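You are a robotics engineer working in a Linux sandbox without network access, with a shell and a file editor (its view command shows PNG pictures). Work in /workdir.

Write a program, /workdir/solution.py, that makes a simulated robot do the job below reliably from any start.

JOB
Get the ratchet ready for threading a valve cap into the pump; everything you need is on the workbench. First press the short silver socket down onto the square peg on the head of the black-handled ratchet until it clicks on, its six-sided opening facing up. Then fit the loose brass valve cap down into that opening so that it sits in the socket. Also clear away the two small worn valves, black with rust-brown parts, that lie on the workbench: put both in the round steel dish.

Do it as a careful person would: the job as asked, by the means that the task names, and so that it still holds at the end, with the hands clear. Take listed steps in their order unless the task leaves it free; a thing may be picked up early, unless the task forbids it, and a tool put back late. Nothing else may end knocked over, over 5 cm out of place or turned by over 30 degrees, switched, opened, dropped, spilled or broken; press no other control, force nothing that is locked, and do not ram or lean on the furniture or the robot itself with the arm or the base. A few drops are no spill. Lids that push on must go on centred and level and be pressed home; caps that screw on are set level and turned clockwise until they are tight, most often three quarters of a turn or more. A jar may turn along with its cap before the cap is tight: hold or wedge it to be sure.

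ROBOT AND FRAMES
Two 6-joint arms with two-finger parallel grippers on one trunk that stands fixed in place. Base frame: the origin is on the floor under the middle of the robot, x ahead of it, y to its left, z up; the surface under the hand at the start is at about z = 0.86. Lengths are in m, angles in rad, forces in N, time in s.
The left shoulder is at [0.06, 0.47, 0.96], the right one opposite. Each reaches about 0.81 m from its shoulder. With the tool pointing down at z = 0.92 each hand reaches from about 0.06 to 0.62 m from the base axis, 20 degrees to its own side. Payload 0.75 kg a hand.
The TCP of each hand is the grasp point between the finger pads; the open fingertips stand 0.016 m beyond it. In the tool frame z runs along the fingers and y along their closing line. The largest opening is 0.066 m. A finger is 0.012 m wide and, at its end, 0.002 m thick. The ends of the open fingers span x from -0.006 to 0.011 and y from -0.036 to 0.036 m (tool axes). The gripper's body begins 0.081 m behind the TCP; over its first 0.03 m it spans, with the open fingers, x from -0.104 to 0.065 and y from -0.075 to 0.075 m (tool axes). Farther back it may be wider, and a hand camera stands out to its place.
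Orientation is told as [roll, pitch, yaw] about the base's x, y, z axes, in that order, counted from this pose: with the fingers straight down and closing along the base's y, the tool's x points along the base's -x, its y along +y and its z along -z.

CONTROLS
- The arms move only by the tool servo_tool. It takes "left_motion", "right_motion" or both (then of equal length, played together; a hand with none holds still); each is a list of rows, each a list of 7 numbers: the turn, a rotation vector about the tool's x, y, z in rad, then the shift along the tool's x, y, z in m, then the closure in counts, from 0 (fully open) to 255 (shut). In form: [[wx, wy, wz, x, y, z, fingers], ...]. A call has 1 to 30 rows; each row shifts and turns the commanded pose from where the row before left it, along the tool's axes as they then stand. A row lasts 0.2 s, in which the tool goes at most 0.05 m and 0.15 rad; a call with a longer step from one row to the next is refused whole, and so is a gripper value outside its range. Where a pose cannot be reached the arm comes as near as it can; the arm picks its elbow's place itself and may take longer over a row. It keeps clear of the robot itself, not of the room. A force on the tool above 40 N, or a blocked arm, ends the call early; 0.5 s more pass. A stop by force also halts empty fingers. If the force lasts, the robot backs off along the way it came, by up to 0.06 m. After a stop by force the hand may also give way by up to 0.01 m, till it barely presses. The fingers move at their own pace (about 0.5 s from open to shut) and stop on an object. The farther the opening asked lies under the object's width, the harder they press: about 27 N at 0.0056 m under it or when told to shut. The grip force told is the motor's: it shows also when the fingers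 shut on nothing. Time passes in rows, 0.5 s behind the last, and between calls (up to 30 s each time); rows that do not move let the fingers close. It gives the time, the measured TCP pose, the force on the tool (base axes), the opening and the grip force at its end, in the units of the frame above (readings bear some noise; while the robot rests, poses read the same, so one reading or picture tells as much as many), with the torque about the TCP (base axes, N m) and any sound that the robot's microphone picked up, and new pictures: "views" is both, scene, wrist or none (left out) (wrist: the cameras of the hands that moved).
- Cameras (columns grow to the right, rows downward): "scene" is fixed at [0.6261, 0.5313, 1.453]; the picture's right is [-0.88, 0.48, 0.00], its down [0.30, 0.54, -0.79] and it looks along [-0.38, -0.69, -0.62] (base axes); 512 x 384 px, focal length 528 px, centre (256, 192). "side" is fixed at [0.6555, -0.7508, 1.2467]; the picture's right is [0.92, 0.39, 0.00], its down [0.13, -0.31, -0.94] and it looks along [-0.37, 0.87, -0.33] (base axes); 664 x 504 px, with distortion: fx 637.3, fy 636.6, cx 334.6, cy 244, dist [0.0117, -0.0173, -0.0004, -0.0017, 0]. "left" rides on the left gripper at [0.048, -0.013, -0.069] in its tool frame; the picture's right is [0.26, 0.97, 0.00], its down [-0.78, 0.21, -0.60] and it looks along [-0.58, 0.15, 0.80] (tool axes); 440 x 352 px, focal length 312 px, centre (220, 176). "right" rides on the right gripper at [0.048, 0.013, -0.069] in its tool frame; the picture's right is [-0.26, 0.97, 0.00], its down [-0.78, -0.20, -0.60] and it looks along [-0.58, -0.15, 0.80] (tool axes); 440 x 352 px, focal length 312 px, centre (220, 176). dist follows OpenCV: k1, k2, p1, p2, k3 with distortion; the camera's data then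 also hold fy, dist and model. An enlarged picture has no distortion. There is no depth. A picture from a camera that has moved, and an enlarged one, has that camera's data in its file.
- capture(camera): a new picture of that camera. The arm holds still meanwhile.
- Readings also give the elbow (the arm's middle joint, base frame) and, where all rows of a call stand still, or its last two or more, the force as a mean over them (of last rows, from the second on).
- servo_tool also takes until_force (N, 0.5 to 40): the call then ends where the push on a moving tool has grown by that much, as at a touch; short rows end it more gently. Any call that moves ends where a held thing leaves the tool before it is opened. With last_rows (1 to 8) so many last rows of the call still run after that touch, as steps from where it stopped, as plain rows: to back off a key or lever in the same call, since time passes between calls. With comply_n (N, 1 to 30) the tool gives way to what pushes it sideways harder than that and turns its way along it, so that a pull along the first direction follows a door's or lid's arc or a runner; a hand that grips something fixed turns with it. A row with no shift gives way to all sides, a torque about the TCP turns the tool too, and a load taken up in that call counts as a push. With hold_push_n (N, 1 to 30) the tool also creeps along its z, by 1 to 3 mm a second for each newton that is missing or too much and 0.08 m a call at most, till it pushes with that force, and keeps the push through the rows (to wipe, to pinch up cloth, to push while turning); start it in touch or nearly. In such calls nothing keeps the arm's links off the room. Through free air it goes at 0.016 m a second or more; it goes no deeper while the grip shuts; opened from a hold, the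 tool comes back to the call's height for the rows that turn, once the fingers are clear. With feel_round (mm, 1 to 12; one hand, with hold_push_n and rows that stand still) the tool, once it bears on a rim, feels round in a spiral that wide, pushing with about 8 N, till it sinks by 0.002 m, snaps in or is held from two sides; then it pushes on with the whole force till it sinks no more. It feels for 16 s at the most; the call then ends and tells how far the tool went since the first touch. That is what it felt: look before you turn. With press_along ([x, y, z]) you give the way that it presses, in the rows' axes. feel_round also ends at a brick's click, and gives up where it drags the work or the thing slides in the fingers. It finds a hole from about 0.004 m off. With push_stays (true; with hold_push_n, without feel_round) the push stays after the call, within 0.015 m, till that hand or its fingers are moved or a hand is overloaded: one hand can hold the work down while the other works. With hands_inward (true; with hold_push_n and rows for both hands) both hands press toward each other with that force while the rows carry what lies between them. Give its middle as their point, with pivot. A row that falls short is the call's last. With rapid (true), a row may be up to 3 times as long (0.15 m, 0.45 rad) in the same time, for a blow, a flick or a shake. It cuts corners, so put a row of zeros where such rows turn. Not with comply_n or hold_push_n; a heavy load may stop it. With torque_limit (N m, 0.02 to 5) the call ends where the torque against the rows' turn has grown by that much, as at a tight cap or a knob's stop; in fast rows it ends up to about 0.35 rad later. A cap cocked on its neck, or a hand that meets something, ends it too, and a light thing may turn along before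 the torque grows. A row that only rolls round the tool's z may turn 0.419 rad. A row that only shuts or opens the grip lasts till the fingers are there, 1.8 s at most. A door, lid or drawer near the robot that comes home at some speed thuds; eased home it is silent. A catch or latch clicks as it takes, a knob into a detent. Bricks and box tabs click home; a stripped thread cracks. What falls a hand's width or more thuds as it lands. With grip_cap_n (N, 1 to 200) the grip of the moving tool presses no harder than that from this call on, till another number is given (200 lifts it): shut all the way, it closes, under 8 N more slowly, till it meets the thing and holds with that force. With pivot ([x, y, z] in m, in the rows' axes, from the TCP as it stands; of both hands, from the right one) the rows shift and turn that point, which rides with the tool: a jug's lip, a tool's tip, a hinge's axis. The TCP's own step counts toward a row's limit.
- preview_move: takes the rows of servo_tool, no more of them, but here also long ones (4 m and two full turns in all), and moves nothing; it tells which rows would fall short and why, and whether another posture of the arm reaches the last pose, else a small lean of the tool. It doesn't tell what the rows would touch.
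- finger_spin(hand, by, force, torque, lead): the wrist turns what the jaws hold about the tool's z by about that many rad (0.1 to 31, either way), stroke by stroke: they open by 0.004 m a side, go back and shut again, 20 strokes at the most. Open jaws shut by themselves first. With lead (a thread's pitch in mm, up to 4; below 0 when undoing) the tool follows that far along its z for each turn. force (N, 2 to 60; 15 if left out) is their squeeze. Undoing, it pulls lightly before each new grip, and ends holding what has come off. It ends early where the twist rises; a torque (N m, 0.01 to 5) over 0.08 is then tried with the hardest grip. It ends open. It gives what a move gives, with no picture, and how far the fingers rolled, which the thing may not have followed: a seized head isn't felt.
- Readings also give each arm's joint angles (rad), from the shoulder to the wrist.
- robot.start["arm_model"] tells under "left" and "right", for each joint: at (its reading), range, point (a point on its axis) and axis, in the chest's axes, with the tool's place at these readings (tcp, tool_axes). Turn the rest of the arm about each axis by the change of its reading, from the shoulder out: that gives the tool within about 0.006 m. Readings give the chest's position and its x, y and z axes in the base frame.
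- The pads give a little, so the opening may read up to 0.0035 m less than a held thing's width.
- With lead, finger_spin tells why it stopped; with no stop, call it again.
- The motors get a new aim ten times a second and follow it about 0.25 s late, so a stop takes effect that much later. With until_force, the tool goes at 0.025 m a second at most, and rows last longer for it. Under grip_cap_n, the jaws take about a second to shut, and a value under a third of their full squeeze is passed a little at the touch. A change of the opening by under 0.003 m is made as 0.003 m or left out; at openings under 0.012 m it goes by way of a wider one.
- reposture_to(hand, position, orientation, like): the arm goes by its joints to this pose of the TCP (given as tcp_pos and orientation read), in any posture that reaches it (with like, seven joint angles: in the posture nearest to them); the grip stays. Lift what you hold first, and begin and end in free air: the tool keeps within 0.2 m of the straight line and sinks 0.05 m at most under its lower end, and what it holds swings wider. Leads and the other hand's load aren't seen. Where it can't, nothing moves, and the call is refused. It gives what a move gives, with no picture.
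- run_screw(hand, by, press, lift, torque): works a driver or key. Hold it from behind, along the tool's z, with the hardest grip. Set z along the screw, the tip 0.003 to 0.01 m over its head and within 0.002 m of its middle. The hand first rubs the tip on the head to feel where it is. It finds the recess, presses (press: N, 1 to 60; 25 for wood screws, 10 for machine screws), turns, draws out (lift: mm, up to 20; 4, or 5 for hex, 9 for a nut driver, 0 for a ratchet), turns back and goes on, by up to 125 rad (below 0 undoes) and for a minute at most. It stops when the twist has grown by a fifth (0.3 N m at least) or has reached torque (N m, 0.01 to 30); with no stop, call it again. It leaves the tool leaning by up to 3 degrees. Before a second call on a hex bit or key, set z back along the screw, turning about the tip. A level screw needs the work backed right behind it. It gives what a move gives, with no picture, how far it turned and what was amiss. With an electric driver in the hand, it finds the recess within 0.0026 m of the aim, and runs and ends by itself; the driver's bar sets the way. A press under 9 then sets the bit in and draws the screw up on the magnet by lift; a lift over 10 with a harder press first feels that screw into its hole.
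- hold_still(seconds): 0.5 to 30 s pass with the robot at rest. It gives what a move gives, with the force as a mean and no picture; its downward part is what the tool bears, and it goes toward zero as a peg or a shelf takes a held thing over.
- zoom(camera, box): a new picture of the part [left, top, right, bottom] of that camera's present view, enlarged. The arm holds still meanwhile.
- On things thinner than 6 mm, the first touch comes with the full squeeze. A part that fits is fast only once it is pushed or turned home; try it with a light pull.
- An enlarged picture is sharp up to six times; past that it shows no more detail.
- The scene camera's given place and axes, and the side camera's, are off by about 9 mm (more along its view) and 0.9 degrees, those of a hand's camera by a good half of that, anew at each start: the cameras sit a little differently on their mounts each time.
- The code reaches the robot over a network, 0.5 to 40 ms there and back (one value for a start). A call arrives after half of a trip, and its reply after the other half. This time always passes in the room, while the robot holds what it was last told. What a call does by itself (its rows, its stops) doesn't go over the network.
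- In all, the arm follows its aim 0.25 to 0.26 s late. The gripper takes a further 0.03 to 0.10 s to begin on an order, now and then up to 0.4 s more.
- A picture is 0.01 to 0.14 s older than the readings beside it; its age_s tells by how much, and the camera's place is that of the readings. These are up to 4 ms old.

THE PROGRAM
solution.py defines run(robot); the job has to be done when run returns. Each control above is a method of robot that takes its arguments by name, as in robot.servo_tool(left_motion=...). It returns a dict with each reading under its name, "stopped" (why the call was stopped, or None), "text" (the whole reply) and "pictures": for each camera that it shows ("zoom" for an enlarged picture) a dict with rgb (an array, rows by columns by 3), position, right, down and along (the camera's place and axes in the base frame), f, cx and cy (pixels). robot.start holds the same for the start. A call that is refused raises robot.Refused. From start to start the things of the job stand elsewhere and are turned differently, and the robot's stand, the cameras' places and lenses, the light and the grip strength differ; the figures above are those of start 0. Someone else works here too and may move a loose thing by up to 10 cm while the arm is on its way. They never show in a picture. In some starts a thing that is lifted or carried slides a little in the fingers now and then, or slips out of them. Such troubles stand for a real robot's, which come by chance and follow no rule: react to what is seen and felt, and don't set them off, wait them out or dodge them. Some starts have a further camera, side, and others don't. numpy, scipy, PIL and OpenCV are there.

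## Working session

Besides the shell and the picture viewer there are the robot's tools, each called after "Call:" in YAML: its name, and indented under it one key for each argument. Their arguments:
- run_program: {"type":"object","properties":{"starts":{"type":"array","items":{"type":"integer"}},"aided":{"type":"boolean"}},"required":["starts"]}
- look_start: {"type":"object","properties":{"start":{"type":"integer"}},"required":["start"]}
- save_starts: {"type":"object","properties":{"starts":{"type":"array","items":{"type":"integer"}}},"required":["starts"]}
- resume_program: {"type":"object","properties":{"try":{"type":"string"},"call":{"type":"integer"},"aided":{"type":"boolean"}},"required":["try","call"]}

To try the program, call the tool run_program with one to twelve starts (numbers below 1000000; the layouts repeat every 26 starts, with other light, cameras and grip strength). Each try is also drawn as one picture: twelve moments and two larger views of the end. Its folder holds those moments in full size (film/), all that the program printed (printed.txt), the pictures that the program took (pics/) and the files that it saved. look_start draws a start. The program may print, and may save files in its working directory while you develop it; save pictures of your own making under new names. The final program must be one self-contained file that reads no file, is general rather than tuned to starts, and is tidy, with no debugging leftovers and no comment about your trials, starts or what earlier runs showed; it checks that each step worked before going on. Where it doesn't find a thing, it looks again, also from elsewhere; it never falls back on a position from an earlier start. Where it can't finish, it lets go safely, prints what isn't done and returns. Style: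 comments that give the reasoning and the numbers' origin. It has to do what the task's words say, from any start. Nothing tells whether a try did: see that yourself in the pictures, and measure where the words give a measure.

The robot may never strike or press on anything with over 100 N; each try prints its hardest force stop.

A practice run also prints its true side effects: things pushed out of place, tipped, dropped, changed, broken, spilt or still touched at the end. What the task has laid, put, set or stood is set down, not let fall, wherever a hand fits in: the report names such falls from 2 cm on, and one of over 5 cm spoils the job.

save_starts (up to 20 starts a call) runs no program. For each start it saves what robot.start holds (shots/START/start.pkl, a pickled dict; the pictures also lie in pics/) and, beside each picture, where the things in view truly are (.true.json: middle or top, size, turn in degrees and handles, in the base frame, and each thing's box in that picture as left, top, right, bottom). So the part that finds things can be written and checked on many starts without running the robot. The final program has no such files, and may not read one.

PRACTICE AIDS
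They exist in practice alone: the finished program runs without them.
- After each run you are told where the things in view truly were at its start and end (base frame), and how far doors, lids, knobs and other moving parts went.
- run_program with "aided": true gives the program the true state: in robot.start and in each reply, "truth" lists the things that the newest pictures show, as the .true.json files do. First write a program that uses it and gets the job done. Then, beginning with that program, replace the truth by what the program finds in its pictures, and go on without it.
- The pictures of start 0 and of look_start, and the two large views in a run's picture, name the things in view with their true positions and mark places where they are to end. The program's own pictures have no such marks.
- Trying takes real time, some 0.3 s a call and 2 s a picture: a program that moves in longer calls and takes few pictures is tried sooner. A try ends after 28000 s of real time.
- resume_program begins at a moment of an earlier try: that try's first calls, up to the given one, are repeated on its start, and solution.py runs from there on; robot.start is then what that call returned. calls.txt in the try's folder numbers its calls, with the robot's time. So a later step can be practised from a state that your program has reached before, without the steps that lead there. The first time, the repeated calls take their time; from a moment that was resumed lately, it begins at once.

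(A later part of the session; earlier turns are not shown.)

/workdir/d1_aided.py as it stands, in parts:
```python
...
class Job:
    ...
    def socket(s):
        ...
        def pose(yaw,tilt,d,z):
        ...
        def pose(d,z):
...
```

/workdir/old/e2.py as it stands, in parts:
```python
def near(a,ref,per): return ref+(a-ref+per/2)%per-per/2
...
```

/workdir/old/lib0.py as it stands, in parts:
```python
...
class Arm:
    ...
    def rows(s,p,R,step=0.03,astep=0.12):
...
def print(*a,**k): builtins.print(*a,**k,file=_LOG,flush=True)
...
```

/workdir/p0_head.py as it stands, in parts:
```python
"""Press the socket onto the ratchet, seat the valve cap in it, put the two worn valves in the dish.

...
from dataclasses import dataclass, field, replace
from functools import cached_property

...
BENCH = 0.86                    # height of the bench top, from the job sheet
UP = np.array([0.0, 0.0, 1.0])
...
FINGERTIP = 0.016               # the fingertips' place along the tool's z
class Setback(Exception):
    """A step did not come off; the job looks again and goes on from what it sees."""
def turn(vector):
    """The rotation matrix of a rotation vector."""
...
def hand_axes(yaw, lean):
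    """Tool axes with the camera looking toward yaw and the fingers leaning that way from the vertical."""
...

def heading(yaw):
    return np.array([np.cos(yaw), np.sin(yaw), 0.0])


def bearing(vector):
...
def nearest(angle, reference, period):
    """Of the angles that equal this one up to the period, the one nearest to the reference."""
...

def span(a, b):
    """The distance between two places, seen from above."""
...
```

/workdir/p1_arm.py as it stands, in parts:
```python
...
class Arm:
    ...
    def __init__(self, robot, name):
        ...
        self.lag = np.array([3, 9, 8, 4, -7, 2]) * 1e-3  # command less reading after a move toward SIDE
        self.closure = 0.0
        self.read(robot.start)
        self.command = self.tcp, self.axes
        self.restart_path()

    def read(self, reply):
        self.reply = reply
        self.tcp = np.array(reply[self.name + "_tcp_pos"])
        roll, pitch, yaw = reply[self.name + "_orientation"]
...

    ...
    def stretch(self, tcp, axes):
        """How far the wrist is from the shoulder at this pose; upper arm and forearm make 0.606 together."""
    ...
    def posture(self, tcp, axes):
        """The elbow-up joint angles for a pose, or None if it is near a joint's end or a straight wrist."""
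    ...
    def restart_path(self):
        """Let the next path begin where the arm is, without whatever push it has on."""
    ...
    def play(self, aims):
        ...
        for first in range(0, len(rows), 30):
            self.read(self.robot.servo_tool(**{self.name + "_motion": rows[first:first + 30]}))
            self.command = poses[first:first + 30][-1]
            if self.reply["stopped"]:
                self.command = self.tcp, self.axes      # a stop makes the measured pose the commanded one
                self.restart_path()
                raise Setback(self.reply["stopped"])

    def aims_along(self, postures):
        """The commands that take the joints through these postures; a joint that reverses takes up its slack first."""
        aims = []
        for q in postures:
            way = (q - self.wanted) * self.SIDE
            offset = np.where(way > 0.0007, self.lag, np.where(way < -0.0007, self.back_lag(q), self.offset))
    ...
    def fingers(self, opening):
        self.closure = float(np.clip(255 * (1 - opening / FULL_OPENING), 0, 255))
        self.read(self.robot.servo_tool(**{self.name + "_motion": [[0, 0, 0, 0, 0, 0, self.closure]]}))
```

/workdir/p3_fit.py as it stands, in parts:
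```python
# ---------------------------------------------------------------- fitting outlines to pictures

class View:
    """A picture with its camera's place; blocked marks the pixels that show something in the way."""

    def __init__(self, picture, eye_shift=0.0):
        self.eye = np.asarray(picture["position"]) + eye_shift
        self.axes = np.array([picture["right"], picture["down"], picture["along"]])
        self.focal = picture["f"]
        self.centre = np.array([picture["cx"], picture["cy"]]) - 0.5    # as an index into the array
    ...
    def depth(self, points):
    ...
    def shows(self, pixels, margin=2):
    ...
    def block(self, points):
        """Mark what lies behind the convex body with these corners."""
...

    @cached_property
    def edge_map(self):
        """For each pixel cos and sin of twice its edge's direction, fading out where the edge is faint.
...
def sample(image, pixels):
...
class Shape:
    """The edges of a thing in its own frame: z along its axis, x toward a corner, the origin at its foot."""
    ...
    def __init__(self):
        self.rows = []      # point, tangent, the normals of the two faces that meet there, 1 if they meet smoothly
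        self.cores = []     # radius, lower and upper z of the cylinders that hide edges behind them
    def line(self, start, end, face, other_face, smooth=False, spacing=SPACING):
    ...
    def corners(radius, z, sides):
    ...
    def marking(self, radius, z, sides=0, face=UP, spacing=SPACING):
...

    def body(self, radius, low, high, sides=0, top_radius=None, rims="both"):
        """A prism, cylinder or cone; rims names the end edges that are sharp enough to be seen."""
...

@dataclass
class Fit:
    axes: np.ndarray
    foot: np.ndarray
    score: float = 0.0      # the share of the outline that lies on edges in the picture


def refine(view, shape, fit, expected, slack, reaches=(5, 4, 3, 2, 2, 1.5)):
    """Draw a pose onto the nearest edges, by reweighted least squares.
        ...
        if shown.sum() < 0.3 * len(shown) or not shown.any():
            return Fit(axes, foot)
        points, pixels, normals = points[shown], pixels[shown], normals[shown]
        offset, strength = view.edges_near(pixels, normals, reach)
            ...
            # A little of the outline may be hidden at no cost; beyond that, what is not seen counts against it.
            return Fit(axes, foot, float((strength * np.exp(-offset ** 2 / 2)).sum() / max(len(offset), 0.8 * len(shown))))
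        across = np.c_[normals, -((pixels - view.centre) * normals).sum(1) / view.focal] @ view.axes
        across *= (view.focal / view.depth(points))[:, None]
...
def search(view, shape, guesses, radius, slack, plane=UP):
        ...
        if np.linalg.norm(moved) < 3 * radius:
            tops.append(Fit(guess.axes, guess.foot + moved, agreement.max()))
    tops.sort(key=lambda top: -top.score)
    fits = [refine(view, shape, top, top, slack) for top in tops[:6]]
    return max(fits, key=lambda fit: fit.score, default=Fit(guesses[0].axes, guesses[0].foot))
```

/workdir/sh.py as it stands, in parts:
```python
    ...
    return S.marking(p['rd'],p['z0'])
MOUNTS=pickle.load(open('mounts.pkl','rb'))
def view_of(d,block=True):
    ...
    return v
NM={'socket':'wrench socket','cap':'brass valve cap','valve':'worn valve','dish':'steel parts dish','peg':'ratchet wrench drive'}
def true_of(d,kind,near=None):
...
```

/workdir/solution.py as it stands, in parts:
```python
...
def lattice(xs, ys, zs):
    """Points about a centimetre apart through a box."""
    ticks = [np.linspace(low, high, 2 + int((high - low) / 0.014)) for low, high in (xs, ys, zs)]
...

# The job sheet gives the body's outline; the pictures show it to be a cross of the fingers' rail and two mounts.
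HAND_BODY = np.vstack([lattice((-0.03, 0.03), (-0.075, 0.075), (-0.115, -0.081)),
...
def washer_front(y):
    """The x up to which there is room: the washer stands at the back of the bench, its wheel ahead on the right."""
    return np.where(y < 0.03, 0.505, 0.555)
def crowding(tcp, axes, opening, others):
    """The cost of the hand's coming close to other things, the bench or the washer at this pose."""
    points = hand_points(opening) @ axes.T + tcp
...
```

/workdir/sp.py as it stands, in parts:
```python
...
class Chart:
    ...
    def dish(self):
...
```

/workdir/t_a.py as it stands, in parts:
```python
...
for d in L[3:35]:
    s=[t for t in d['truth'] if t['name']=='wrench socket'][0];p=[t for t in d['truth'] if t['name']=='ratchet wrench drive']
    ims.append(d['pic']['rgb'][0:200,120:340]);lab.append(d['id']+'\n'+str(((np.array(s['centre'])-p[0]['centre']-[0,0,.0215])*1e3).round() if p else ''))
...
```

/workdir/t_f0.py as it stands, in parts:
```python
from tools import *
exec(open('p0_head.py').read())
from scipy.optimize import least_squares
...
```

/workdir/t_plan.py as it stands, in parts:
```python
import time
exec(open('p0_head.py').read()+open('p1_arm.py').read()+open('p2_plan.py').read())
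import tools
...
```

View /workdir/m.png

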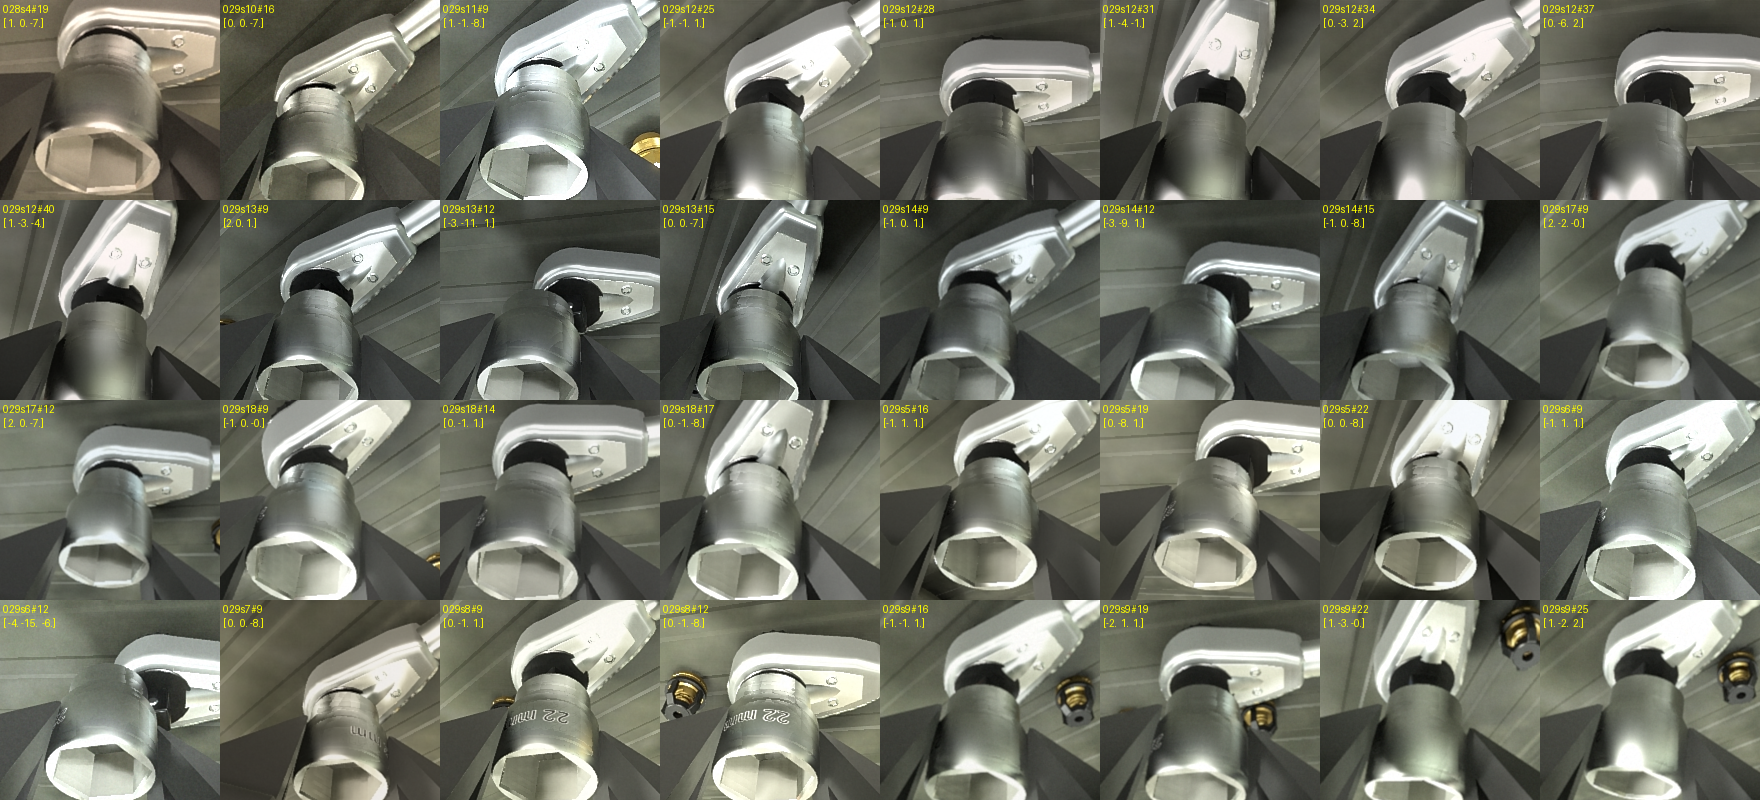

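```bash
cd /workdir && cp p2_plan.py old/p2_plan_v1.py && cp p3_fit.py old/p3_fit_v1.py && cp p1_arm.py old/p1_arm_v1.py && cp p0_head.py old/p0_head_v1.py && python - <<'E'
s=open('p0_head.py').read()
s=s.replace('''def heading(yaw):
    return np.array([np.cos(yaw), np.sin(yaw), 0.0])
''','''def heading(yaw):
    return np.stack([np.cos(yaw), np.sin(yaw), np.zeros_like(yaw)], -1)
''')
s=s.replace('''def span(a, b):''','''def angle_between(a, b):
    return float(np.arccos(np.clip(a @ b, -1, 1)))


def span(a, b):''')
open('p0_head.py','w').write(s)
s=open('p1_arm.py').read()
s=s.replace('''        self.closure = 0.0
''','''        self.closure = 0.0
        self.clicked = False                            # set when the microphone hears something snap home
''')
s=s.replace('''        self.reply = reply
        self.tcp''','''        self.force = np.array(reply[self.name + "_contact_force"])
        self.clicked |= "snap" in reply["text"]
        self.tcp''')
s=s.replace('''            self.read(self.robot.servo_tool(**{self.name + "_motion": rows[first:first + 30]}))
            self.command = poses[first:first + 30][-1]
            if self.reply["stopped"]:
                self.command = self.tcp, self.axes      # a stop makes the measured pose the commanded one
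                self.restart_path()
                raise Setback(self.reply["stopped"])
''','''            self.command = poses[first:first + 30][-1]
            self.send(rows[first:first + 30])

    def send(self, rows):
        reply = self.robot.servo_tool(**{self.name + "_motion": rows})
        self.read(reply)
        if reply["stopped"]:
            self.command = self.tcp, self.axes          # a stop makes the measured pose the commanded one
            self.restart_path()
            raise Setback(reply["stopped"])
''')
s=s.replace('''        self.read(self.robot.servo_tool(**{self.name + "_motion": [[0, 0, 0, 0, 0, 0, self.closure]]}))
''','''        self.send([[0, 0, 0, 0, 0, 0, self.closure]])
''')
open('p1_arm.py','w').write(s)
s=open('p3_fit.py').read()
s=s.replace('''    def __init__(self, picture, eye_shift=0.0):
        self.eye = np.asarray(picture["position"]) + eye_shift
        self.axes = np.array([picture["right"], picture["down"], picture["along"]])
''','''    def __init__(self, picture, rotation, shift):
        """The rotation and shift take the camera from where the picture says it is to where it is taken to be."""
        self.eye = rotation @ picture["position"] + shift
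        self.axes = np.array([picture["right"], picture["down"], picture["along"]]) @ rotation.T
''')
s=s.replace('''@dataclass
class Fit:
    axes: np.ndarray
    foot: np.ndarray
    score: float = 0.0      # the share of the outline that lies on edges in the picture


''','')
s=s.replace("            return Fit(axes, foot)\n","            return replace(fit, score=0.0)\n")
s=s.replace("            return Fit(axes, foot, float((strength * np.exp(-offset ** 2 / 2)).sum() / max(len(offset), 0.8 * len(shown))))\n","""            score = (strength * np.exp(-offset ** 2 / 2)).sum() / max(len(offset), 0.8 * len(shown))
            return Thing(fit.kind, foot, axes, float(score))
""")
s=s.replace("tops.append(Fit(guess.axes, guess.foot + moved, agreement.max()))","tops.append(replace(guess, foot=guess.foot + moved, score=agreement.max()))")
s=s.replace("    return max(fits, key=lambda fit: fit.score, default=Fit(guesses[0].axes, guesses[0].foot))\n","    return likeliest(fits) or replace(guesses[0], score=0.0)\n")
open('p3_fit.py','w').write(s)
E
cat > p2_plan.py <<'E'
# ---------------------------------------------------------------- things and room for the hand

@dataclass
class Kind:
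    profile: list       # radius and height of the corners of its outline from the side, from the foot up
    width: float        # between the fingers
    grip: float         # how far from its foot the middle of the fingers' hold belongs
    period: float       # the turn about its axis after which it looks the same
    lying_tilt: float   # of its axis from the vertical when it rests on its side
    glint: float        # how high over the bench its brightest part is

    @property
    def height(self):
        return self.profile[-1][1]


# Sizes as measured in the hand cameras' pictures. The cap is held by its hexagon alone, which stays above the socket.
KINDS = {
    "socket": Kind([(0.012, 0), (0.015, 0.012), (0.015, 0.032)], 0.029, 0.020, np.pi / 3, np.pi / 2, 0.027),
    "cap": Kind([(0.0063, 0), (0.0099, 0.007), (0.012, 0.016), (0.012, 0.025)], 0.022, 0.0235, np.pi / 3, 1.36, 0.015),
    "valve": Kind([(0.0077, 0), (0.0077, 0.0145), (0.0048, 0.018)], 0.014, 0.012, np.pi / 2, np.pi / 2, 0.008),
}
DISH_RADIUS, DISH_HEIGHT, DISH_FLOOR = 0.075, 0.042, 0.014
PEG_TOP, PEG_LENGTH = 0.0325, 0.0105    # the peg's top is measured from the bench
RATCHET_LENGTH = 0.225                  # from the peg to the end of the handle
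SOCKET_DEPTH = 0.0175                   # of its six-sided opening
HOLD = np.array([0.0, 0.0, 0.010])      # the middle of the fingers' hold, in the tool frame


@dataclass(eq=False)
class Thing:
    """A thing's pose. Its z runs from its foot to its top; its x points to a corner, or along the ratchet's handle."""
    kind: str
    foot: np.ndarray        # the middle of its lower end; of ratchet and peg, the bench under the peg
    axes: np.ndarray = field(default_factory=lambda: np.eye(3))
    score: float = 0.0      # how well the picture agrees with it, from 0 to 1

    @property
    def axis(self):
        return self.axes[:, 2]

    @property
    def yaw(self):
        return bearing(self.axes[:, 0])

    @property
    def tilt(self):
        return angle_between(self.axis, UP)

    @property
    def middle(self):
        return self.at(KINDS[self.kind].height / 2) if self.kind in KINDS else self.foot

    def at(self, height):
        return self.foot + height * self.axis

    def moved(self, rotation, shift):
        return replace(self, foot=rotation @ self.foot + shift, axes=rotation @ self.axes)

    def hull(self):
        ring = heading(np.arange(12) * np.pi / 6)
        return np.vstack([radius * ring + z * UP for radius, z in KINDS[self.kind].profile]) @ self.axes.T + self.foot

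    def resting(self, place):
        """The thing as it is turned, with its middle over the place and its lowest point at that height."""
        return self.moved(np.eye(3), place - np.r_[self.middle[:2], self.hull()[:, 2].min()])

    def hold(self):
        """Where to take it. Upside down it is taken by the end that is up; the fingertips stay off the bench."""
        point = self.at(KINDS[self.kind].grip if self.tilt < 2.3 else KINDS[self.kind].height / 3)
        return np.r_[point[:2], max(point[2], self.hull()[:, 2].min() + 0.011)]

    def extent(self, points):
        """How far each point is from the thing as seen from above, and the height of the thing's top."""
        if self.kind == "dish":
            rim = np.hypot(*(points - self.foot)[:, :2].T) - DISH_RADIUS
            return np.maximum(rim, -rim - 0.012), BENCH + DISH_HEIGHT
        if self.kind == "ratchet":
            spine, radius, top = RATCHET_LENGTH * heading(self.yaw), 0.016, BENCH + PEG_TOP
        else:
            kind = KINDS[self.kind]
            spine, radius, top = kind.height * self.axis, max(kind.profile)[0], self.hull()[:, 2].max()
        flat, spine = (points - self.foot)[:, :2], spine[:2]
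        along = np.clip(flat @ spine / (spine @ spine + 1e-12), 0, 1)
        return np.hypot(*(flat - along[:, None] * spine).T) - radius, top


def likeliest(things):
    return max(things, key=lambda thing: thing.score, default=None)


def lattice(xs, ys, zs):
    """Points about a centimetre apart through a box."""
    ticks = [np.linspace(low, high, 2 + int((high - low) / 0.014)) for low, high in (xs, ys, zs)]
    return np.stack(np.meshgrid(*ticks), -1).reshape(-1, 3)


# The job sheet gives the body's outline; the pictures show it to be a cross of the fingers' rail and two mounts.
HAND_BODY = np.vstack([lattice((-0.03, 0.03), (-0.075, 0.075), (-0.115, -0.081)),
                       lattice((-0.104, -0.03), (-0.037, 0.037), (-0.125, -0.081)),
                       lattice((0.03, 0.065), (-0.035, 0.035), (-0.115, -0.065))])


def finger_point(opening, side, back, edge, outer=False):
    """A point in the tool frame, so far back from a fingertip, on the finger's edge toward (1) or off (-1) the camera.

    A finger is a wedge; its slopes were measured in the pictures.
    """
    thickness = 0.0017 + 0.34 * back if outer else 0.0
    return np.array([edge * (0.005 + back * (0.2 if edge > 0 else 0.35)),
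                     side * (opening / 2 + 0.0967 * back + thickness), FINGERTIP - back])


@lru_cache
def finger_points(opening, side, length):
    return np.array([finger_point(opening, side, back, edge, outer)
                     for back in np.linspace(0, length, 8) for edge in (-1, 1) for outer in (False, True)])


def hand_points(opening):
    """Points that outline the hand, in the tool frame."""
    return np.vstack([HAND_BODY, finger_points(opening, -1, 0.07), finger_points(opening, 1, 0.07)])


def washer_front(y):
    """The x up to which there is room: the washer stands at the back of the bench, its wheel ahead on the right."""
    return np.where(y < 0.03, 0.505, 0.555)


def crowding(tcp, axes, opening, others):
    """The cost of the hand's coming close to other things, the bench or the washer at this pose."""
    points = hand_points(opening) @ axes.T + tcp
    gaps = [points[:len(HAND_BODY), 2].min() - BENCH]
    for thing in others:
        aside, top = thing.extent(points)
        gaps.append(np.maximum(aside, points[:, 2] - top).min())
    # Where the hand has a thing to fetch, there is room at least to a little behind that thing.
    hold = tcp + axes @ HOLD
    washer = (points[:, 0] - np.maximum(washer_front(points[:, 1]), hold[0] + 0.025)).max()
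    # A gap of 15 mm covers the errors of the looks and of the arm; a narrower one costs ever more.
    return sum((max(0.0, 0.015 - gap) / 0.006) ** 2 for gap in gaps) + (max(0.0, washer) / 0.008) ** 2


@dataclass
class Way:
    """A pose for a hand, and how awkward it is."""
    hand: "Hand"
    tcp: np.ndarray
    axes: np.ndarray
    cost: float


def way_at(hand, tcp, axes, opening, others):
    """The pose with its cost, or None if it is out of reach."""
    twist = nearest(bearing(axes[:, 1]) - np.pi / 2 - bearing(tcp - hand.shoulder), 0, 2 * np.pi)
    if abs(twist) > 2.6 or hand.posture(tcp, axes) is None:
        return None
    # Best are a slight lean, a hand in line with its arm, and an arm that is not stretched out.
    cost = (((lean_of(axes) - 0.26) / 0.5) ** 2 + twist ** 2 + (max(0.0, hand.stretch(tcp, axes) - 0.54) / 0.03) ** 2
            + crowding(tcp, axes, opening, others))
    return Way(hand, tcp, axes, cost)


def lean_of(axes):
    """The lean of hand_axes that these tool axes have."""
    return np.arctan2(-axes[2, 0], -axes[2, 2])


YAWS = np.radians(np.arange(-180, 180, 15))
LEANS = np.radians([5, 15, 22, 30, 38, 46])
BACK_LEANS = np.radians([-10, -20, -28, -34, -39])      # farther back, the gripper's body would meet the bench


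def ways_to(hands, place, yaws, leans, opening, others, spot=HOLD):
    """The ways in which these hands can bring a spot of the tool frame to a place, the best first."""
    poses = [hand_axes(yaw, lean) for yaw in yaws for lean in leans]
    ways = [way_at(hand, place - axes @ spot, axes, opening, others) for hand in hands for axes in poses]
    return sorted(filter(None, ways), key=lambda way: way.cost)


E
cat > p4_see.py <<'E'
# ---------------------------------------------------------------- the shapes, as measured in the pictures

def socket_shape():
    shape = Shape().body(0.0122, 0, 0.008, lower_rim=True).body(0.015, 0.012, 0.027)
    shape.marking(0.0144, 0.032).marking(0.0136, 0.032, 6, spacing=0.001)
    shape.marking(0.0122, 0, face=-UP, spacing=0.003).marking(0.0068, 0, 4, face=-UP)
    for corner in np.arange(6) * np.pi / 3:         # the walls of the opening, as far down as they are always seen
        wall, before = -heading(corner + np.pi / 6), -heading(corner - np.pi / 6)
        top, beside = 0.0131 * heading(np.array([corner, corner + np.pi / 3])) + 0.031 * UP
        shape.line(top - 0.004 * UP, top, wall, before, spacing=0.001).line(top, beside, wall, wall)
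    return shape


def cap_shape():
    shape = Shape().body(0.0063, 0, 0.007, lower_rim=True).body(0.0099, 0.007, 0.0143, lower_rim=True)
    shape.body(0.0121, 0.0159, 0.0171, lower_rim=True).body(0.0127, 0.0171, 0.0241, 6)
    shape.marking(0.0112, 0.025).marking(0.0051, 0.025)
    for flat in (np.arange(6) + 0.5) * np.pi / 3:   # the chamfer draws an arch along the top of each flat
        for corner in (flat - np.pi / 6, flat + np.pi / 6):
            shape.line(0.0127 * heading(corner) + 0.0241 * UP, 0.011 * heading(flat) + 0.025 * UP,
                       heading(flat), UP + 0.7 * heading(flat), spacing=0.001)
    return shape


def valve_shape():
    shape = Shape().body(0.0075, 0, 0.0032, lower_rim=True).body(0.0081, 0.0032, 0.0075, lower_rim=True)
    shape.marking(0.0048, 0.018).marking(0.0017, 0.018)
    for rib in np.arange(4) * np.pi / 2:
        out = heading(rib)
        for side in (heading(rib - np.pi / 2), heading(rib + np.pi / 2)):
            low, knee, top = (radius * out + 0.00135 * side + z * UP
                              for radius, z in ((0.0077, 0.0075), (0.0077, 0.0145), (0.0048, 0.0175)))
            shape.line(low, knee, out, out + side / 2, spacing=0.001)
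            shape.line(knee, top, out + 0.6 * UP, out + 0.6 * UP, spacing=0.001)
    return shape


def peg_shape():
    """The square peg and the dark disc it stands on."""
    lower, upper = (Shape.corners(0.00627, z, 4) for z in (PEG_TOP - PEG_LENGTH, PEG_TOP))
    shape = Shape().marking(0.01175, PEG_TOP - PEG_LENGTH)
    for k in range(4):
        face, before = heading((k + 1) * np.pi / 2), heading(k * np.pi / 2)
        shape.line(lower[k], upper[k], face, before, spacing=0.001)
        shape.line(upper[k], upper[k + 1], face, UP, spacing=0.0007)
        shape.line(lower[k], lower[k + 1], face, face, spacing=0.002)
    return shape


def dish_shape():
    return Shape().marking(DISH_RADIUS, DISH_HEIGHT, spacing=0.004)


def fingers_shape(opening):
    """The edges of both fingers that the hand's camera sees, those of the three-cornered hole in each among them."""
    shape = Shape()
    for side in (-1, 1):
        at = partial(finger_point, opening, side)
        edges = [(at(0, -0.8), at(0, 0.8), 0.0008), (at(0.001, -1), at(0.035, -1), 0.002),
                 (at(0.01, 1), at(0.028, 1), 0.002), (at(0.001, 1, True), at(0.018, 1, True), 0.0015)]
        for slope in (0.195, -0.351):
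            start, end = (np.r_[slope * back - 0.0011, at(0.0178 + back, 0)[1:]] for back in (0.001, 0.016))
            edges.append((start, end, 0.0012))
        for start, end, spacing in edges:
            shape.line(start, end, -UP, -UP, spacing=spacing)
    return shape


SHAPES = {"socket": socket_shape(), "cap": cap_shape(), "valve": valve_shape(), "peg": peg_shape(), "dish": dish_shape()}

# How far a fit may stray, along and about the base's axes. The hand's camera is up to 6 degrees off its reading.
STANDING = [0.02, 0.02, 0.005, 0.05, 0.05, 0.3]
TIPPED = [0.02, 0.02, 0.005, 0.2, 0.2, 0.3]
IN_HAND = [0.004, 0.004, 0.004, 0.15, 0.15, 0.15]
HEIGHTS = (-0.007, 0.0, 0.007)      # how far the bench may seem to lie off its true height


def locate(view, near, radius, yaws=(0.0,)):
    """Measure a thing anew that is known roughly; yaws are turns about its own axis to try."""
    guesses = [replace(near, foot=near.foot + lift * UP, axes=near.axes @ turn(yaw * UP))
               for yaw in yaws for lift in HEIGHTS]
    return search(view, SHAPES[near.kind], guesses, radius, STANDING if near.tilt < 0.3 else TIPPED)


def identify(view, kind, place):
    """Measure a loose part near the place, which may be standing, lying on its side or upside down."""
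    spins = [turn(part * KINDS[kind].period * UP) for part in (0, 0.25, 0.5, 0.75)]
    lying = turn([0, KINDS[kind].lying_tilt, 0])
    rests = [(spins, HEIGHTS, STANDING, 0.04),      # standing is by far the likeliest, so it gets a head start
             ([turn(yaw * UP) @ lying @ spin for yaw in YAWS for spin in spins[::2]], (0.0,), TIPPED, 0.0),
             ([turn([np.pi, 0, 0]) @ spin for spin in spins], HEIGHTS, STANDING, 0.0)]
    fits = []
    for poses, lifts, slack, head_start in rests:
        guesses = [Thing(kind, place, axes).resting(place + lift * UP) for axes in poses for lift in lifts]
        fit = search(view, SHAPES[kind], guesses, 0.018, slack)
        fits.append((fit.score + head_start, fit))
    return max(fits, key=lambda entry: entry[0])[1]


def engraving_votes(view, socket):
    """For each of the socket's six flats, how much this view speaks for the size being engraved over it.

    The engraving is a bright band 78 degrees wide, 19 to 24 mm up, and is centred over a side of the square hole.
    """
    around = np.radians(np.arange(0, 360, 4))
    outward = heading(around) @ socket.axes.T
    heights = np.array([0.0155, 0.0165, 0.026, 0.027, 0.0195, 0.0205, 0.0215, 0.0225])
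    points = socket.foot + heights[:, None, None] * socket.axis + 0.015 * outward
    sight = view.eye - points[-1]
    seen = ((sight * outward).sum(1) > 0.3 * np.linalg.norm(sight, axis=1)) & view.shows(view.pixels(points)).all(0)
    level = np.log(sample(view.rgb, view.pixels(points)).mean(2) + 10)
    votes = (np.abs(level[4:].mean(0) - level[:4].mean(0)) / 0.2).clip(0, 1) - 0.35
    return np.array([votes[seen & (np.abs(nearest(around - flat, 0, 2 * np.pi)) < 0.62)].sum()
                     for flat in (np.arange(6) + 0.5) * np.pi / 3])


# ---------------------------------------------------------------- spotting things by colour

class Chart:
    """A view redrawn as seen from straight above, sorted into brass, bright steel and black against the grey mat."""

    CELL = 0.002
    AREA = np.array([[0.24, -0.42], [0.585, 0.42]])     # from the bench's front edge to the washer, as far as both arms reach
    MARGIN = 0.03
    LEVEL = BENCH + 0.018

    def __init__(self, view):
        self.view = view
        xs, ys = (np.arange(low - self.MARGIN, high + self.MARGIN, self.CELL) for low, high in self.AREA.T)
        self.places = np.dstack([*np.meshgrid(xs, ys, indexing="ij"), np.full((len(xs), len(ys)), self.LEVEL)])
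        pixels, rays = view.pixels(self.places), self.places - view.eye
        steep = -rays[..., 2] > 0.4 * np.linalg.norm(rays, axis=-1)     # a flatter view smears things too much
        self.known = view.shows(pixels) & steep & (view.depth(self.places) > 0.02)
        self.inside = self.known & np.all(np.abs(self.places[..., :2] - self.AREA.mean(0)) < np.ptp(self.AREA, axis=0) / 2, -1)
        # Colours are taken relative to the mat, which fills most of any view: that cancels exposure and colour cast.
        level = np.log(sample(view.rgb, pixels) + 10)
        mat = np.median(level[self.inside], axis=0) if self.inside.any() else 0
        red, green, blue = np.moveaxis(level - mat, -1, 0)
        yellow = ((red - blue - 0.15) / 0.25).clip(0, 1) * ((green - blue - 0.8 * (red - green)) / 0.05).clip(0, 1)
        self.brass = yellow * self.known
        self.bright = ((blue - 0.35) / 0.35).clip(0, 1) * (1 - yellow) * self.known
        self.black = ((-0.2 - blue) / 0.3).clip(0, 1) * (1 - yellow) * self.known

    def mean(self, feature, outer, inner=0.0):
        """The mean of a feature over a disc or ring round each cell."""
        cells = np.arange(-int(outer / self.CELL), int(outer / self.CELL) + 1) * self.CELL
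        radius = np.hypot(*np.meshgrid(cells, cells))
        ring = ((radius <= outer) & (radius >= inner)).astype(np.float32)
        return cv2.filter2D(feature.astype(np.float32), -1, ring / ring.sum(), borderType=cv2.BORDER_CONSTANT)

    def peaks(self, score, apart, least):
        """The cells where a score is highest within the given distance."""
        score = cv2.GaussianBlur(score.astype(np.float32), (0, 0), 1.5)
        size = 2 * int(apart / self.CELL) + 1
        highest = cv2.dilate(score, cv2.getStructuringElement(cv2.MORPH_ELLIPSE, (size, size)))
        return [tuple(cell) for cell in np.argwhere((score >= highest) & (score > least) & self.inside)]

    def lead(self, kind, cell, height, score, yaw=0.0):
        """A thing standing on the bench, such that its part at this height shows at the cell."""
        ray = self.places[cell] - self.view.eye
        place = self.view.eye + ray * (BENCH + height - self.view.eye[2]) / ray[2]
        return Thing(kind, np.r_[place[:2], BENCH], turn(yaw * UP), float(score))

    def ratchets(self):
        """The likeliest place for a bright head and shank with a black handle behind and bare mat on both sides."""
        shank, handle = np.arange(0.04, 0.125, 0.02), np.arange(0.145, 0.22, 0.018)
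        pad = int(RATCHET_LENGTH / self.CELL) + 2
        bright, black, bare = (np.pad(cv2.GaussianBlur(feature.astype(np.float32), (0, 0), 1), pad, constant_values=0.0)
                               for feature in (self.bright, self.black, self.known - self.bright))
        parts = [(bright, [(-0.011, 0), (0, -0.01), (0, 0.01), (0.02, -0.007), (0.02, 0.007)]),
                 (bright, [(along, 0) for along in shank]),
                 (black, [(along, across) for along in handle for across in (-0.005, 0.005)]),
                 (bare, [(along, across) for along in shank[1:] for across in (-0.016, 0.016)]),
                 (bare, 0.028 * heading(np.radians(np.arange(90, 271, 30)))[:, :2])]
        cells = np.argwhere(self.inside & (self.mean(self.bright, 0.014) > 0.4))
        leads = []
        for yaw in np.radians(np.arange(0, 360, 3)) if len(cells) else ():
            score = 1.0
            for feature, probes in parts:
                steps = np.round(np.array(probes) @ turn(yaw * UP)[:2, :2].T / self.CELL).astype(int) + pad
                score = score * (0.15 + 0.85 * np.mean([feature[tuple((cells + step).T)] for step in steps], axis=0))
            leads.append(self.lead("ratchet", tuple(cells[score.argmax()]), 0.02, score.max(), yaw))
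        return [likeliest(leads)] if leads else []

    def dishes(self):
        """Wide bright patches, scored by how well the dish's rim fits them."""
        score = self.mean(self.bright, 0.07) - self.mean(self.bright, 0.1, 0.088)
        return [locate(self.view, self.lead("dish", cell, 0.028, 0), 0.03) for cell in self.peaks(score, 0.05, 0.3)]

    def parts(self, fixtures):
        """Likely sockets, caps and valves, apart from the glare of the ratchet and the dish."""
        clear = np.ones(self.known.shape, bool)
        for thing in fixtures:
            clear &= self.outside(thing)
        bright = self.bright * clear
        brass, lit = self.mean(self.brass, 0.012), self.mean(np.maximum(self.brass, bright), 0.012)
        whole, black = self.mean(self.known, 0.018), self.mean(self.black, 0.012)
        leads = []
        for cell in self.peaks(self.mean(self.brass, 0.008) * (0.5 + lit), 0.016, 0.03):
            if lit[cell] > 0.5:
                leads.append(self.lead("cap", cell, KINDS["cap"].glint, lit[cell] * min(1, 3 * brass[cell])))
            elif whole[cell] > 0.9:     # a sliver of the cap at the edge of the view would pass for a valve
                leads.append(self.lead("valve", cell, KINDS["valve"].glint, min(1, 4 * brass[cell] + black[cell])))
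        alone = self.mean(bright, 0.013) - 2 * self.mean(bright, 0.032, 0.024) - 2 * brass
        leads += [self.lead("socket", cell, KINDS["socket"].glint, alone[cell]) for cell in self.peaks(alone, 0.02, 0.2)]
        return leads

    def outside(self, thing):
        """The cells that do not show the ratchet or the dish."""
        shown = np.zeros(self.known.shape, bool)
        for height in (0.005, 0.02, 0.032) if thing.kind == "ratchet" else (0.0, 0.02, DISH_HEIGHT):
            rays = self.places - self.view.eye
            points = (self.view.eye + rays * (BENCH + height - self.view.eye[2]) / rays[..., 2:]).reshape(-1, 3)
            gap = thing.extent(points)[0] if thing.kind == "ratchet" else np.hypot(*(points - thing.foot)[:, :2].T) - DISH_RADIUS
            shown |= gap.reshape(shown.shape) < 0.002
        return ~shown


# ---------------------------------------------------------------- hands

class Hand(Arm):
    """An arm with its camera and what it holds."""

    def __init__(self, robot, name):
        super().__init__(robot, name)
        self.fingers_seen = None    # the fingers' pose in the tool frame, going by the camera's given place
        self.held = None            # in the tool frame

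    def picture(self):
        return self.robot.capture(camera=self.name)["pictures"][self.name]

    def calibrate(self, pictures):
        """Find how the camera sits on its mount, from where it sees the open fingers.

        The pictures, the last of them from the present pose, are averaged: the fingers stay and the rest fades.
        """
        mean = np.exp(np.mean([np.log(picture["rgb"] + 10.0) for picture in pictures], axis=0)) - 10
        view = View({**pictures[-1], "rgb": mean}, self.axes.T, -self.axes.T @ self.tcp)
        guesses = [Thing("fingers", view.axes[2] * depth) for depth in np.arange(-0.018, 0.02, 0.003)]
        fit = search(view, fingers_shape(self.opening), guesses, 0.016, [0.02] * 3 + [0.008] * 3, view.axes[2])
        log('calib', self.name, mm(fit.foot), round(fit.score, 2))  #D
        if self.fingers_seen is None or fit.score > self.fingers_seen.score:
            self.fingers_seen = fit

    def view_of(self, picture, tcp, axes):
        """The view of a picture taken at this pose, with the camera placed so that it sees the fingers where they are."""
        rotation = axes @ self.fingers_seen.axes.T @ axes.T
        view = View(picture, rotation, tcp - rotation @ (tcp + axes @ self.fingers_seen.foot))
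        for side in (-1, 1):
            view.block(finger_points(self.opening, side, 0.052) @ axes.T + tcp)
        return view

    def look(self):
        """A new view. What the hand holds is measured in it, since it may have slid, and is then masked out."""
        view = self.view_of(self.picture(), self.tcp, self.axes)
        if self.held:
            if self.held.kind != "valve":       # too little of a valve shows between the fingers
                self.measure_load(view)
            view.block(self.load.hull())
        return view

    def measure_load(self, view):
        hold, turns = self.tcp + self.axes @ HOLD, np.radians([-28, -14, 0, 14, 28])
        rotations = [turn(self.axes @ [roll, pitch, 0]) for roll in turns for pitch in turns]
        guesses = [self.load.moved(rotation, hold - rotation @ hold) for rotation in rotations]
        fit = search(view, SHAPES[self.held.kind], guesses, 0.01, IN_HAND, view.axes[2])
        show('load', view, fit, self.load)  #D
        if fit.score < 0.33:
            raise Setback(f"the {fit.kind} is not to be seen in the hand")
        self.load = fit

    @property
    def load(self):
        """What the hand holds, in the base frame."""
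        return self.held.moved(self.axes, self.tcp)

    @load.setter
    def load(self, thing):
        self.held = thing.moved(self.axes.T, -self.axes.T @ self.tcp)

    def carrying_to(self, goal):
        """The TCP and axes at which the held thing has this pose."""
        axes = goal.axes @ self.held.axes.T
        return goal.foot - axes @ self.held.foot, axes


E
sed -i 's/from functools import cached_property/from functools import cached_property, lru_cache, partial/' p0_head.py
python - <<'E'
s=open('/workdir/p3_fit.py').read()
a=s.index("    def body(self");b=s.index("    @cached_property\n    def table")
s=s[:a]+'''    def body(self, radius, low, high, sides=0, lower_rim=False):
        """A prism or a cylinder."""
        lower, upper = self.corners(radius, low, sides), self.corners(radius, high, sides)
        faces = np.cross(lower[1:] - lower[:-1], UP)
        for k, face in enumerate(faces):
            self.line(lower[k], upper[k], face, faces[k - 1], smooth=not sides)
            if lower_rim:
                self.line(lower[k], lower[k + 1], face, -UP)
        self.cores.append((0.96 * radius * np.cos(np.pi / len(faces)), low + 0.0002, high - 0.0002))
        return self

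'''+s[b:]
s=s.replace("        self.rows = []      # point, tangent, the normals of the two faces that meet there, 1 if they meet smoothly","        self.rows = []      # point, tangent, outward directions of the two faces that meet there, 1 if smoothly")
open('/workdir/p3_fit.py','w').write(s)
E
cat > vt.py <<'E'
from tools import *
def log(*a): print(*a)
def mm(v): return (np.array(v)*1e3).round(1)
_show=show
def show(*a): pass
exec(''.join(open(f).read() for f in ('p0_head.py','p1_arm.py','p2_plan.py','p3_fit.py','p4_see.py')))
np.set_printoptions(legacy='1.25',suppress=True,linewidth=200,precision=2)
def draw(view,items,box=None,scale=2,gain=1.0):
    im=np.clip(view.rgb*gain,0,255).astype(np.uint8)
    if box is None: box=(0,0,im.shape[1],im.shape[0])
    M=np.float32([[scale,0,-scale*box[0]],[0,scale,-scale*box[1]]])
    im=cv2.warpAffine(im,M,(int(scale*(box[2]-box[0])),int(scale*(box[3]-box[1]))),flags=cv2.INTER_CUBIC)
    for k,fit in enumerate(items):
        _,px,_=SHAPES[fit.kind].outline(view,fit.axes,fit.foot)
        for p in px: cv2.circle(im,tuple(np.round((p-box[:2])*scale*8).astype(int).clip(-99999,99999).tolist()),8,[(255,0,0),(0,255,255),(0,255,0)][k%3],-1,cv2.LINE_AA,3)
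    return im
def crop(view,items,size=220,m=1.25,gain=1.3):
    f=items[0];_,px,_=SHAPES[f.kind].outline(view,f.axes,f.foot);c=(px.min(0)+px.max(0))/2;h=np.ptp(px,axis=0).max()/2*m
    b=np.r_[c-h,c+h];return draw(view,items,b,size/(b[2]-b[0]),gain)
MOUNTS=pickle.load(open('mounts.pkl','rb'))
def view_of(d):
    h=Hand.__new__(Hand);h.opening=d['opening']
    if 'seen' in d: h.fingers_seen=Thing('fingers',*d['seen'])
    else: x=MOUNTS[d['id'].split('#')[0].replace('s','_start')+d['arm']];h.fingers_seen=Thing('fingers',x[:3],turn(x[3:]))
    return h.view_of(d['pic'],d['tcp'],d['axes'])
NM={'socket':'wrench socket','cap':'brass valve cap','valve':'worn valve','dish':'steel parts dish','peg':'ratchet wrench drive','ratchet':'ratchet wrench drive'}
def true_of(d,kind,near=None):
    l=[t for t in d['truth'] if t['name']==NM[kind]]
    if not l: return None
    return min(l,key=lambda t:span(t['centre'],d['tcp'] if near is None else near))
E
cat > t_sv.py <<'E'
exec(open('vt.py').read())
import time
D=[d for d in alldata() if d['tag']=='survey'];t0=time.time();R={};ims=[];lab=[]
for d in D:
    c=Chart(view_of(d));rs=c.ratchets();ds=c.dishes();fx=[r for r in rs if r.score>0.1]+[x for x in ds if x.score>0.4]
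    for x in rs+ds+c.parts(fx):
        t=true_of(d,x.kind,x.foot);e=span(x.foot,t['centre']) if t else 9
        R.setdefault((x.kind,e<0.045),[]).append((x.score,e,*x.foot[:2]))
    for x in ds:
        ims.append(crop(c.view,[x]));lab.append('%s %.2f %s'%(d['id'],x.score,mm(x.foot-BENCH*UP)))
print((time.time()-t0)/len(D))
for k in sorted(R):
    v=np.array(R[k]);print(k,len(v),'score',np.percentile(v[:,0],[0,5,25,50,75,95,100]),'err',np.percentile(v[:,1],[50,90,100])*1e3 if k[1] else '')
    if not k[1] and k[0] in KINDS: print('    ',[tuple(x) for x in v[v[:,3]<0.34][:,[0,2,3]].round(2).tolist()])
montage(ims[::4][:24],'m.png',8,(220,220),lab[::4])
E
python t_sv.py
```

```text
0.17351822319783664
('cap', False) 14 score [0.04 0.07 0.29 0.6  0.75 0.99 1.  ] err 
     [(0.08, 0.33, -0.18), (0.04, 0.36, -0.13)]
('cap', True) 46 score [0.35 0.37 0.73 0.82 0.95 0.99 1.  ] err [16.07 29.94 42.28]
('dish', False) 37 score [0.07 0.07 0.1  0.11 0.16 0.25 0.43] err 
('dish', True) 63 score [0.43 0.48 0.69 0.8  0.86 0.88 0.89] err [17.43 24.4  32.97]
('ratchet', False) 113 score [0.01 0.03 0.08 0.18 0.27 0.33 0.36] err 
('ratchet', True) 37 score [0.09 0.1  0.4  0.46 0.53 0.56 0.61] err [15.41 28.05 36.7 ]
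('socket', False) 250 score [0.2  0.24 0.31 0.37 0.43 0.62 0.72] err 
     [(0.4, 0.3, 0.13), (0.32, 0.54, -0.16), (0.4, 0.24, 0.3), (0.3, 0.4, 0.07), (0.28, 0.31, 0.08), (0.53, 0.31, -0.0), (0.26, 0.51, -0.29), (0.42, 0.3, 0.12), (0.36, 0.54, -0.16), (0.38, 0.24, 0.3), (0.29, 0.31, 0.07), (0.24, 0.31, 0.04), (0.37, 0.31, 0.12), (0.58, 0.31, 0.02), (0.27, 0.32, 0.08), (0.45, 0.31, 0.12), (0.58, 0.32, 0.02), (0.31, 0.32, 0.08), (0.32, 0.31, 0.1), (0.29, 0.32, 0.06), (0.38, 0.26, 0.28), (0.3, 0.26, -0.25), (0.36, 0.26, 0.31), (0.4, 0.27, 0.07), (0.35, 0.27, -0.32), (0.34, 0.28, 0.01), (0.28, 0.36, 0.09), (0.25, 0.47, -0.29), (0.39, 0.27, 0.28), (0.3, 0.26, -0.25), (0.37, 0.26, 0.31), (0.39, 0.27, 0.08), (0.37, 0.27, -0.32), (0.34, 0.28, 0.01), (0.33, 0.36, 0.09), (0.22, 0.47, -0.29), (0.41, 0.26, 0.28), (0.31, 0.27, -0.26), (0.37, 0.26, 0.31), (0.39, 0.27, 0.05), (0.37, 0.27, -0.32), (0.34, 0.27, -0.01), (0.39, 0.27, 0.22), (0.24, 0.36, 0.1), (0.31, 0.27, -0.19), (0.33, 0.28, -0.15), (0.36, 0.26, 0.32), (0.4, 0.27, 0.02), (0.4, 0.36, 0.09), (0.47, 0.36, 0.02), (0.44, 0.24, -0.1), (0.47, 0.27, -0.03), (0.32, 0.27, -0.33), (0.4, 0.28, 0.04), (0.29, 0.34, -0.26), (0.31, 0.34, -0.22), (0.43, 0.35, -0.32), (0.29, 0.37, 0.09), (0.29, 0.37, 0.05), (0.4, 0.37, -0.36), (0.39, 0.37, -0.22), (0.6, 0.43, -0.26), (0.4, 0.27, 0.23), (0.33, 0.27, -0.2), (0.31, 0.28, -0.15), (0.37, 0.26, 0.32), (0.39, 0.27, 0.03), (0.4, 0.36, 0.09), (0.44, 0.36, 0.02), (0.48, 0.24, -0.1), (0.47, 0.27, -0.03), (0.32, 0.28, -0.33), (0.39, 0.28, 0.04), (0.28, 0.34, -0.22), (0.39, 0.36, -0.32), (0.25, 0.37, 0.05), (0.32, 0.37, 0.09), (0.45, 0.37, -0.36), (0.41, 0.38, -0.22), (0.56, 0.43, -0.26), (0.57, 0.56, -0.19), (0.56, 0.32, -0.0), (0.24, 0.33, 0.04), (0.32, 0.33, 0.08), (0.32, 0.38, -0.37), (0.31, 0.31,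 0.1), (0.64, 0.56, -0.19), (0.35, 0.37, 0.0), (0.22, 0.33, 0.04), (0.31, 0.33, 0.08), (0.34, 0.38, -0.37), (0.2, 0.31, 0.11), (0.65, 0.56, -0.19), (0.31, 0.33, 0.08), (0.31, 0.38, -0.37), (0.68, 0.56, -0.19), (0.22, 0.33, 0.04), (0.29, 0.33, 0.08), (0.3, 0.38, -0.37), (0.42, 0.4, 0.21), (0.28, 0.32, 0.08), (0.56, 0.33, 0.01), (0.32, 0.39, 0.21), (0.27, 0.32, 0.07), (0.52, 0.33, 0.02), (0.23, 0.5, -0.29), (0.22, 0.51, -0.24), (0.35, 0.39, 0.21), (0.28, 0.32, 0.07), (0.55, 0.33, 0.01), (0.25, 0.5, -0.29), (0.22, 0.51, -0.24), (0.3, 0.33, 0.07), (0.41, 0.28, 0.17), (0.41, 0.37, 0.12), (0.33, 0.27, -0.21), (0.4, 0.28, -0.04), (0.36, 0.28, 0.33), (0.37, 0.27, -0.31), (0.33, 0.27, -0.02), (0.33, 0.28, 0.02), (0.3, 0.37, -0.02), (0.39, 0.27, 0.19), (0.44, 0.37, 0.11), (0.32, 0.27, -0.23), (0.38, 0.28, -0.03), (0.37, 0.28, 0.33), (0.37, 0.27, -0.31), (0.35, 0.27, -0.03), (0.27, 0.45, -0.27), (0.39, 0.27, 0.24), (0.41, 0.26, -0.25), (0.42, 0.27, 0.02), (0.38, 0.28, 0.33), (0.4, 0.25, -0.06), (0.38, 0.25, -0.31), (0.29, 0.34, -0.27), (0.29, 0.34, 0.03), (0.34, 0.34, 0.06), (0.59, 0.35, -0.04), (0.72, 0.36, -0.33), (0.47, 0.37, -0.38), (0.36, 0.4, -0.25), (0.4, 0.27, 0.22), (0.41, 0.26, -0.25), (0.42, 0.27, 0.01), (0.37, 0.28, 0.33), (0.42, 0.37, 0.04), (0.38, 0.26, -0.31), (0.43, 0.26, -0.07), (0.41, 0.34, -0.25), (0.35, 0.35, 0.06), (0.3, 0.35, 0.02), (0.65, 0.36, -0.33), (0.55, 0.37, -0.38), (0.39, 0.4, -0.25), (0.45, 0.31, 0.11), (0.32, 0.31, 0.18), (0.21, 0.47, -0.21), (0.29, 0.39, -0.1), (0.58, 0.31, 0.07), (0.33, 0.31, 0.17), (0.56, 0.32, 0.1), (0.24, 0.46, -0.21), (0.27, 0.31, 0.09), (0.33, 0.3, 0.12), (0.34, 0.3, 0.15), (0.26, 0.3, -0.18), (0.33, 0.34, -0.12), (0.27, 0.35, -0.22), (0.39, 0.53, -0.05), (0.65, 0.29, 0.07), (0.35, 0.3, 0.12), (0.31, 0.31, -0.19), (0.28, 0.34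, -0.12), (0.38, 0.53, -0.05), (0.42, 0.31, 0.11), (0.67, 0.4, 0.21), (0.46, 0.34, -0.22), (0.27, 0.36, -0.16), (0.29, 0.38, -0.12), (0.51, 0.32, 0.01), (0.36, 0.32, 0.08), (0.44, 0.31, 0.11), (0.64, 0.4, 0.21), (0.45, 0.34, -0.22), (0.28, 0.36, -0.16), (0.33, 0.38, -0.12), (0.23, 0.39, -0.26), (0.24, 0.44, -0.25), (0.52, 0.32, 0.01), (0.38, 0.32, 0.08), (0.32, 0.31, 0.11), (0.41, 0.34, -0.22), (0.29, 0.37, -0.16), (0.35, 0.39, -0.12), (0.39, 0.33, 0.08), (0.4, 0.29, 0.12), (0.6, 0.33, 0.02), (0.31, 0.33, 0.08), (0.45, 0.3, 0.11), (0.35, 0.34, 0.08), (0.64, 0.34, 0.03), (0.44, 0.3, 0.12), (0.34, 0.34, 0.07), (0.63, 0.34, 0.03), (0.31, 0.32, 0.12), (0.38, 0.55, -0.16), (0.26, 0.31, 0.05), (0.54, 0.31, 0.01), (0.29, 0.31, 0.08), (0.32, 0.33, 0.1), (0.51, 0.56, -0.17), (0.32, 0.31, 0.08), (0.41, 0.31, 0.12), (0.38, 0.36, 0.14), (0.5, 0.56, -0.16), (0.66, 0.36, 0.14), (0.55, 0.31, 0.02), (0.32, 0.31, 0.08), (0.42, 0.31, 0.12), (0.34, 0.56, -0.16), (0.31, 0.32, 0.07), (0.7, 0.38, 0.22), (0.41, 0.25, -0.31), (0.33, 0.29, 0.08), (0.59, 0.31, -0.01), (0.27, 0.34, -0.34), (0.53, 0.34, -0.29), (0.53, 0.41, -0.26), (0.49, 0.47, -0.29), (0.67, 0.38, 0.22), (0.41, 0.25, -0.31), (0.28, 0.29, 0.08), (0.6, 0.31, -0.01), (0.24, 0.34, -0.34), (0.58, 0.34, -0.29), (0.5, 0.42, -0.26), (0.43, 0.47, -0.29)]
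('socket', True) 51 score [0.26 0.34 0.79 0.92 0.99 1.   1.  ] err [18.08 31.2  34.79]
('valve', False) 30 score [0.17 0.36 0.78 1.   1.   1.   1.  ] err 
     [(0.22, 0.41, 0.04), (0.17, 0.36, -0.06), (0.54, 0.32, 0.04), (0.54, 0.36, 0.15), (0.61, 0.37, 0.22)]
('valve', True) 91 score [0.13 0.38 0.73 0.96 1.   1.   1.  ] err [15.65 27.06 38.32]
```

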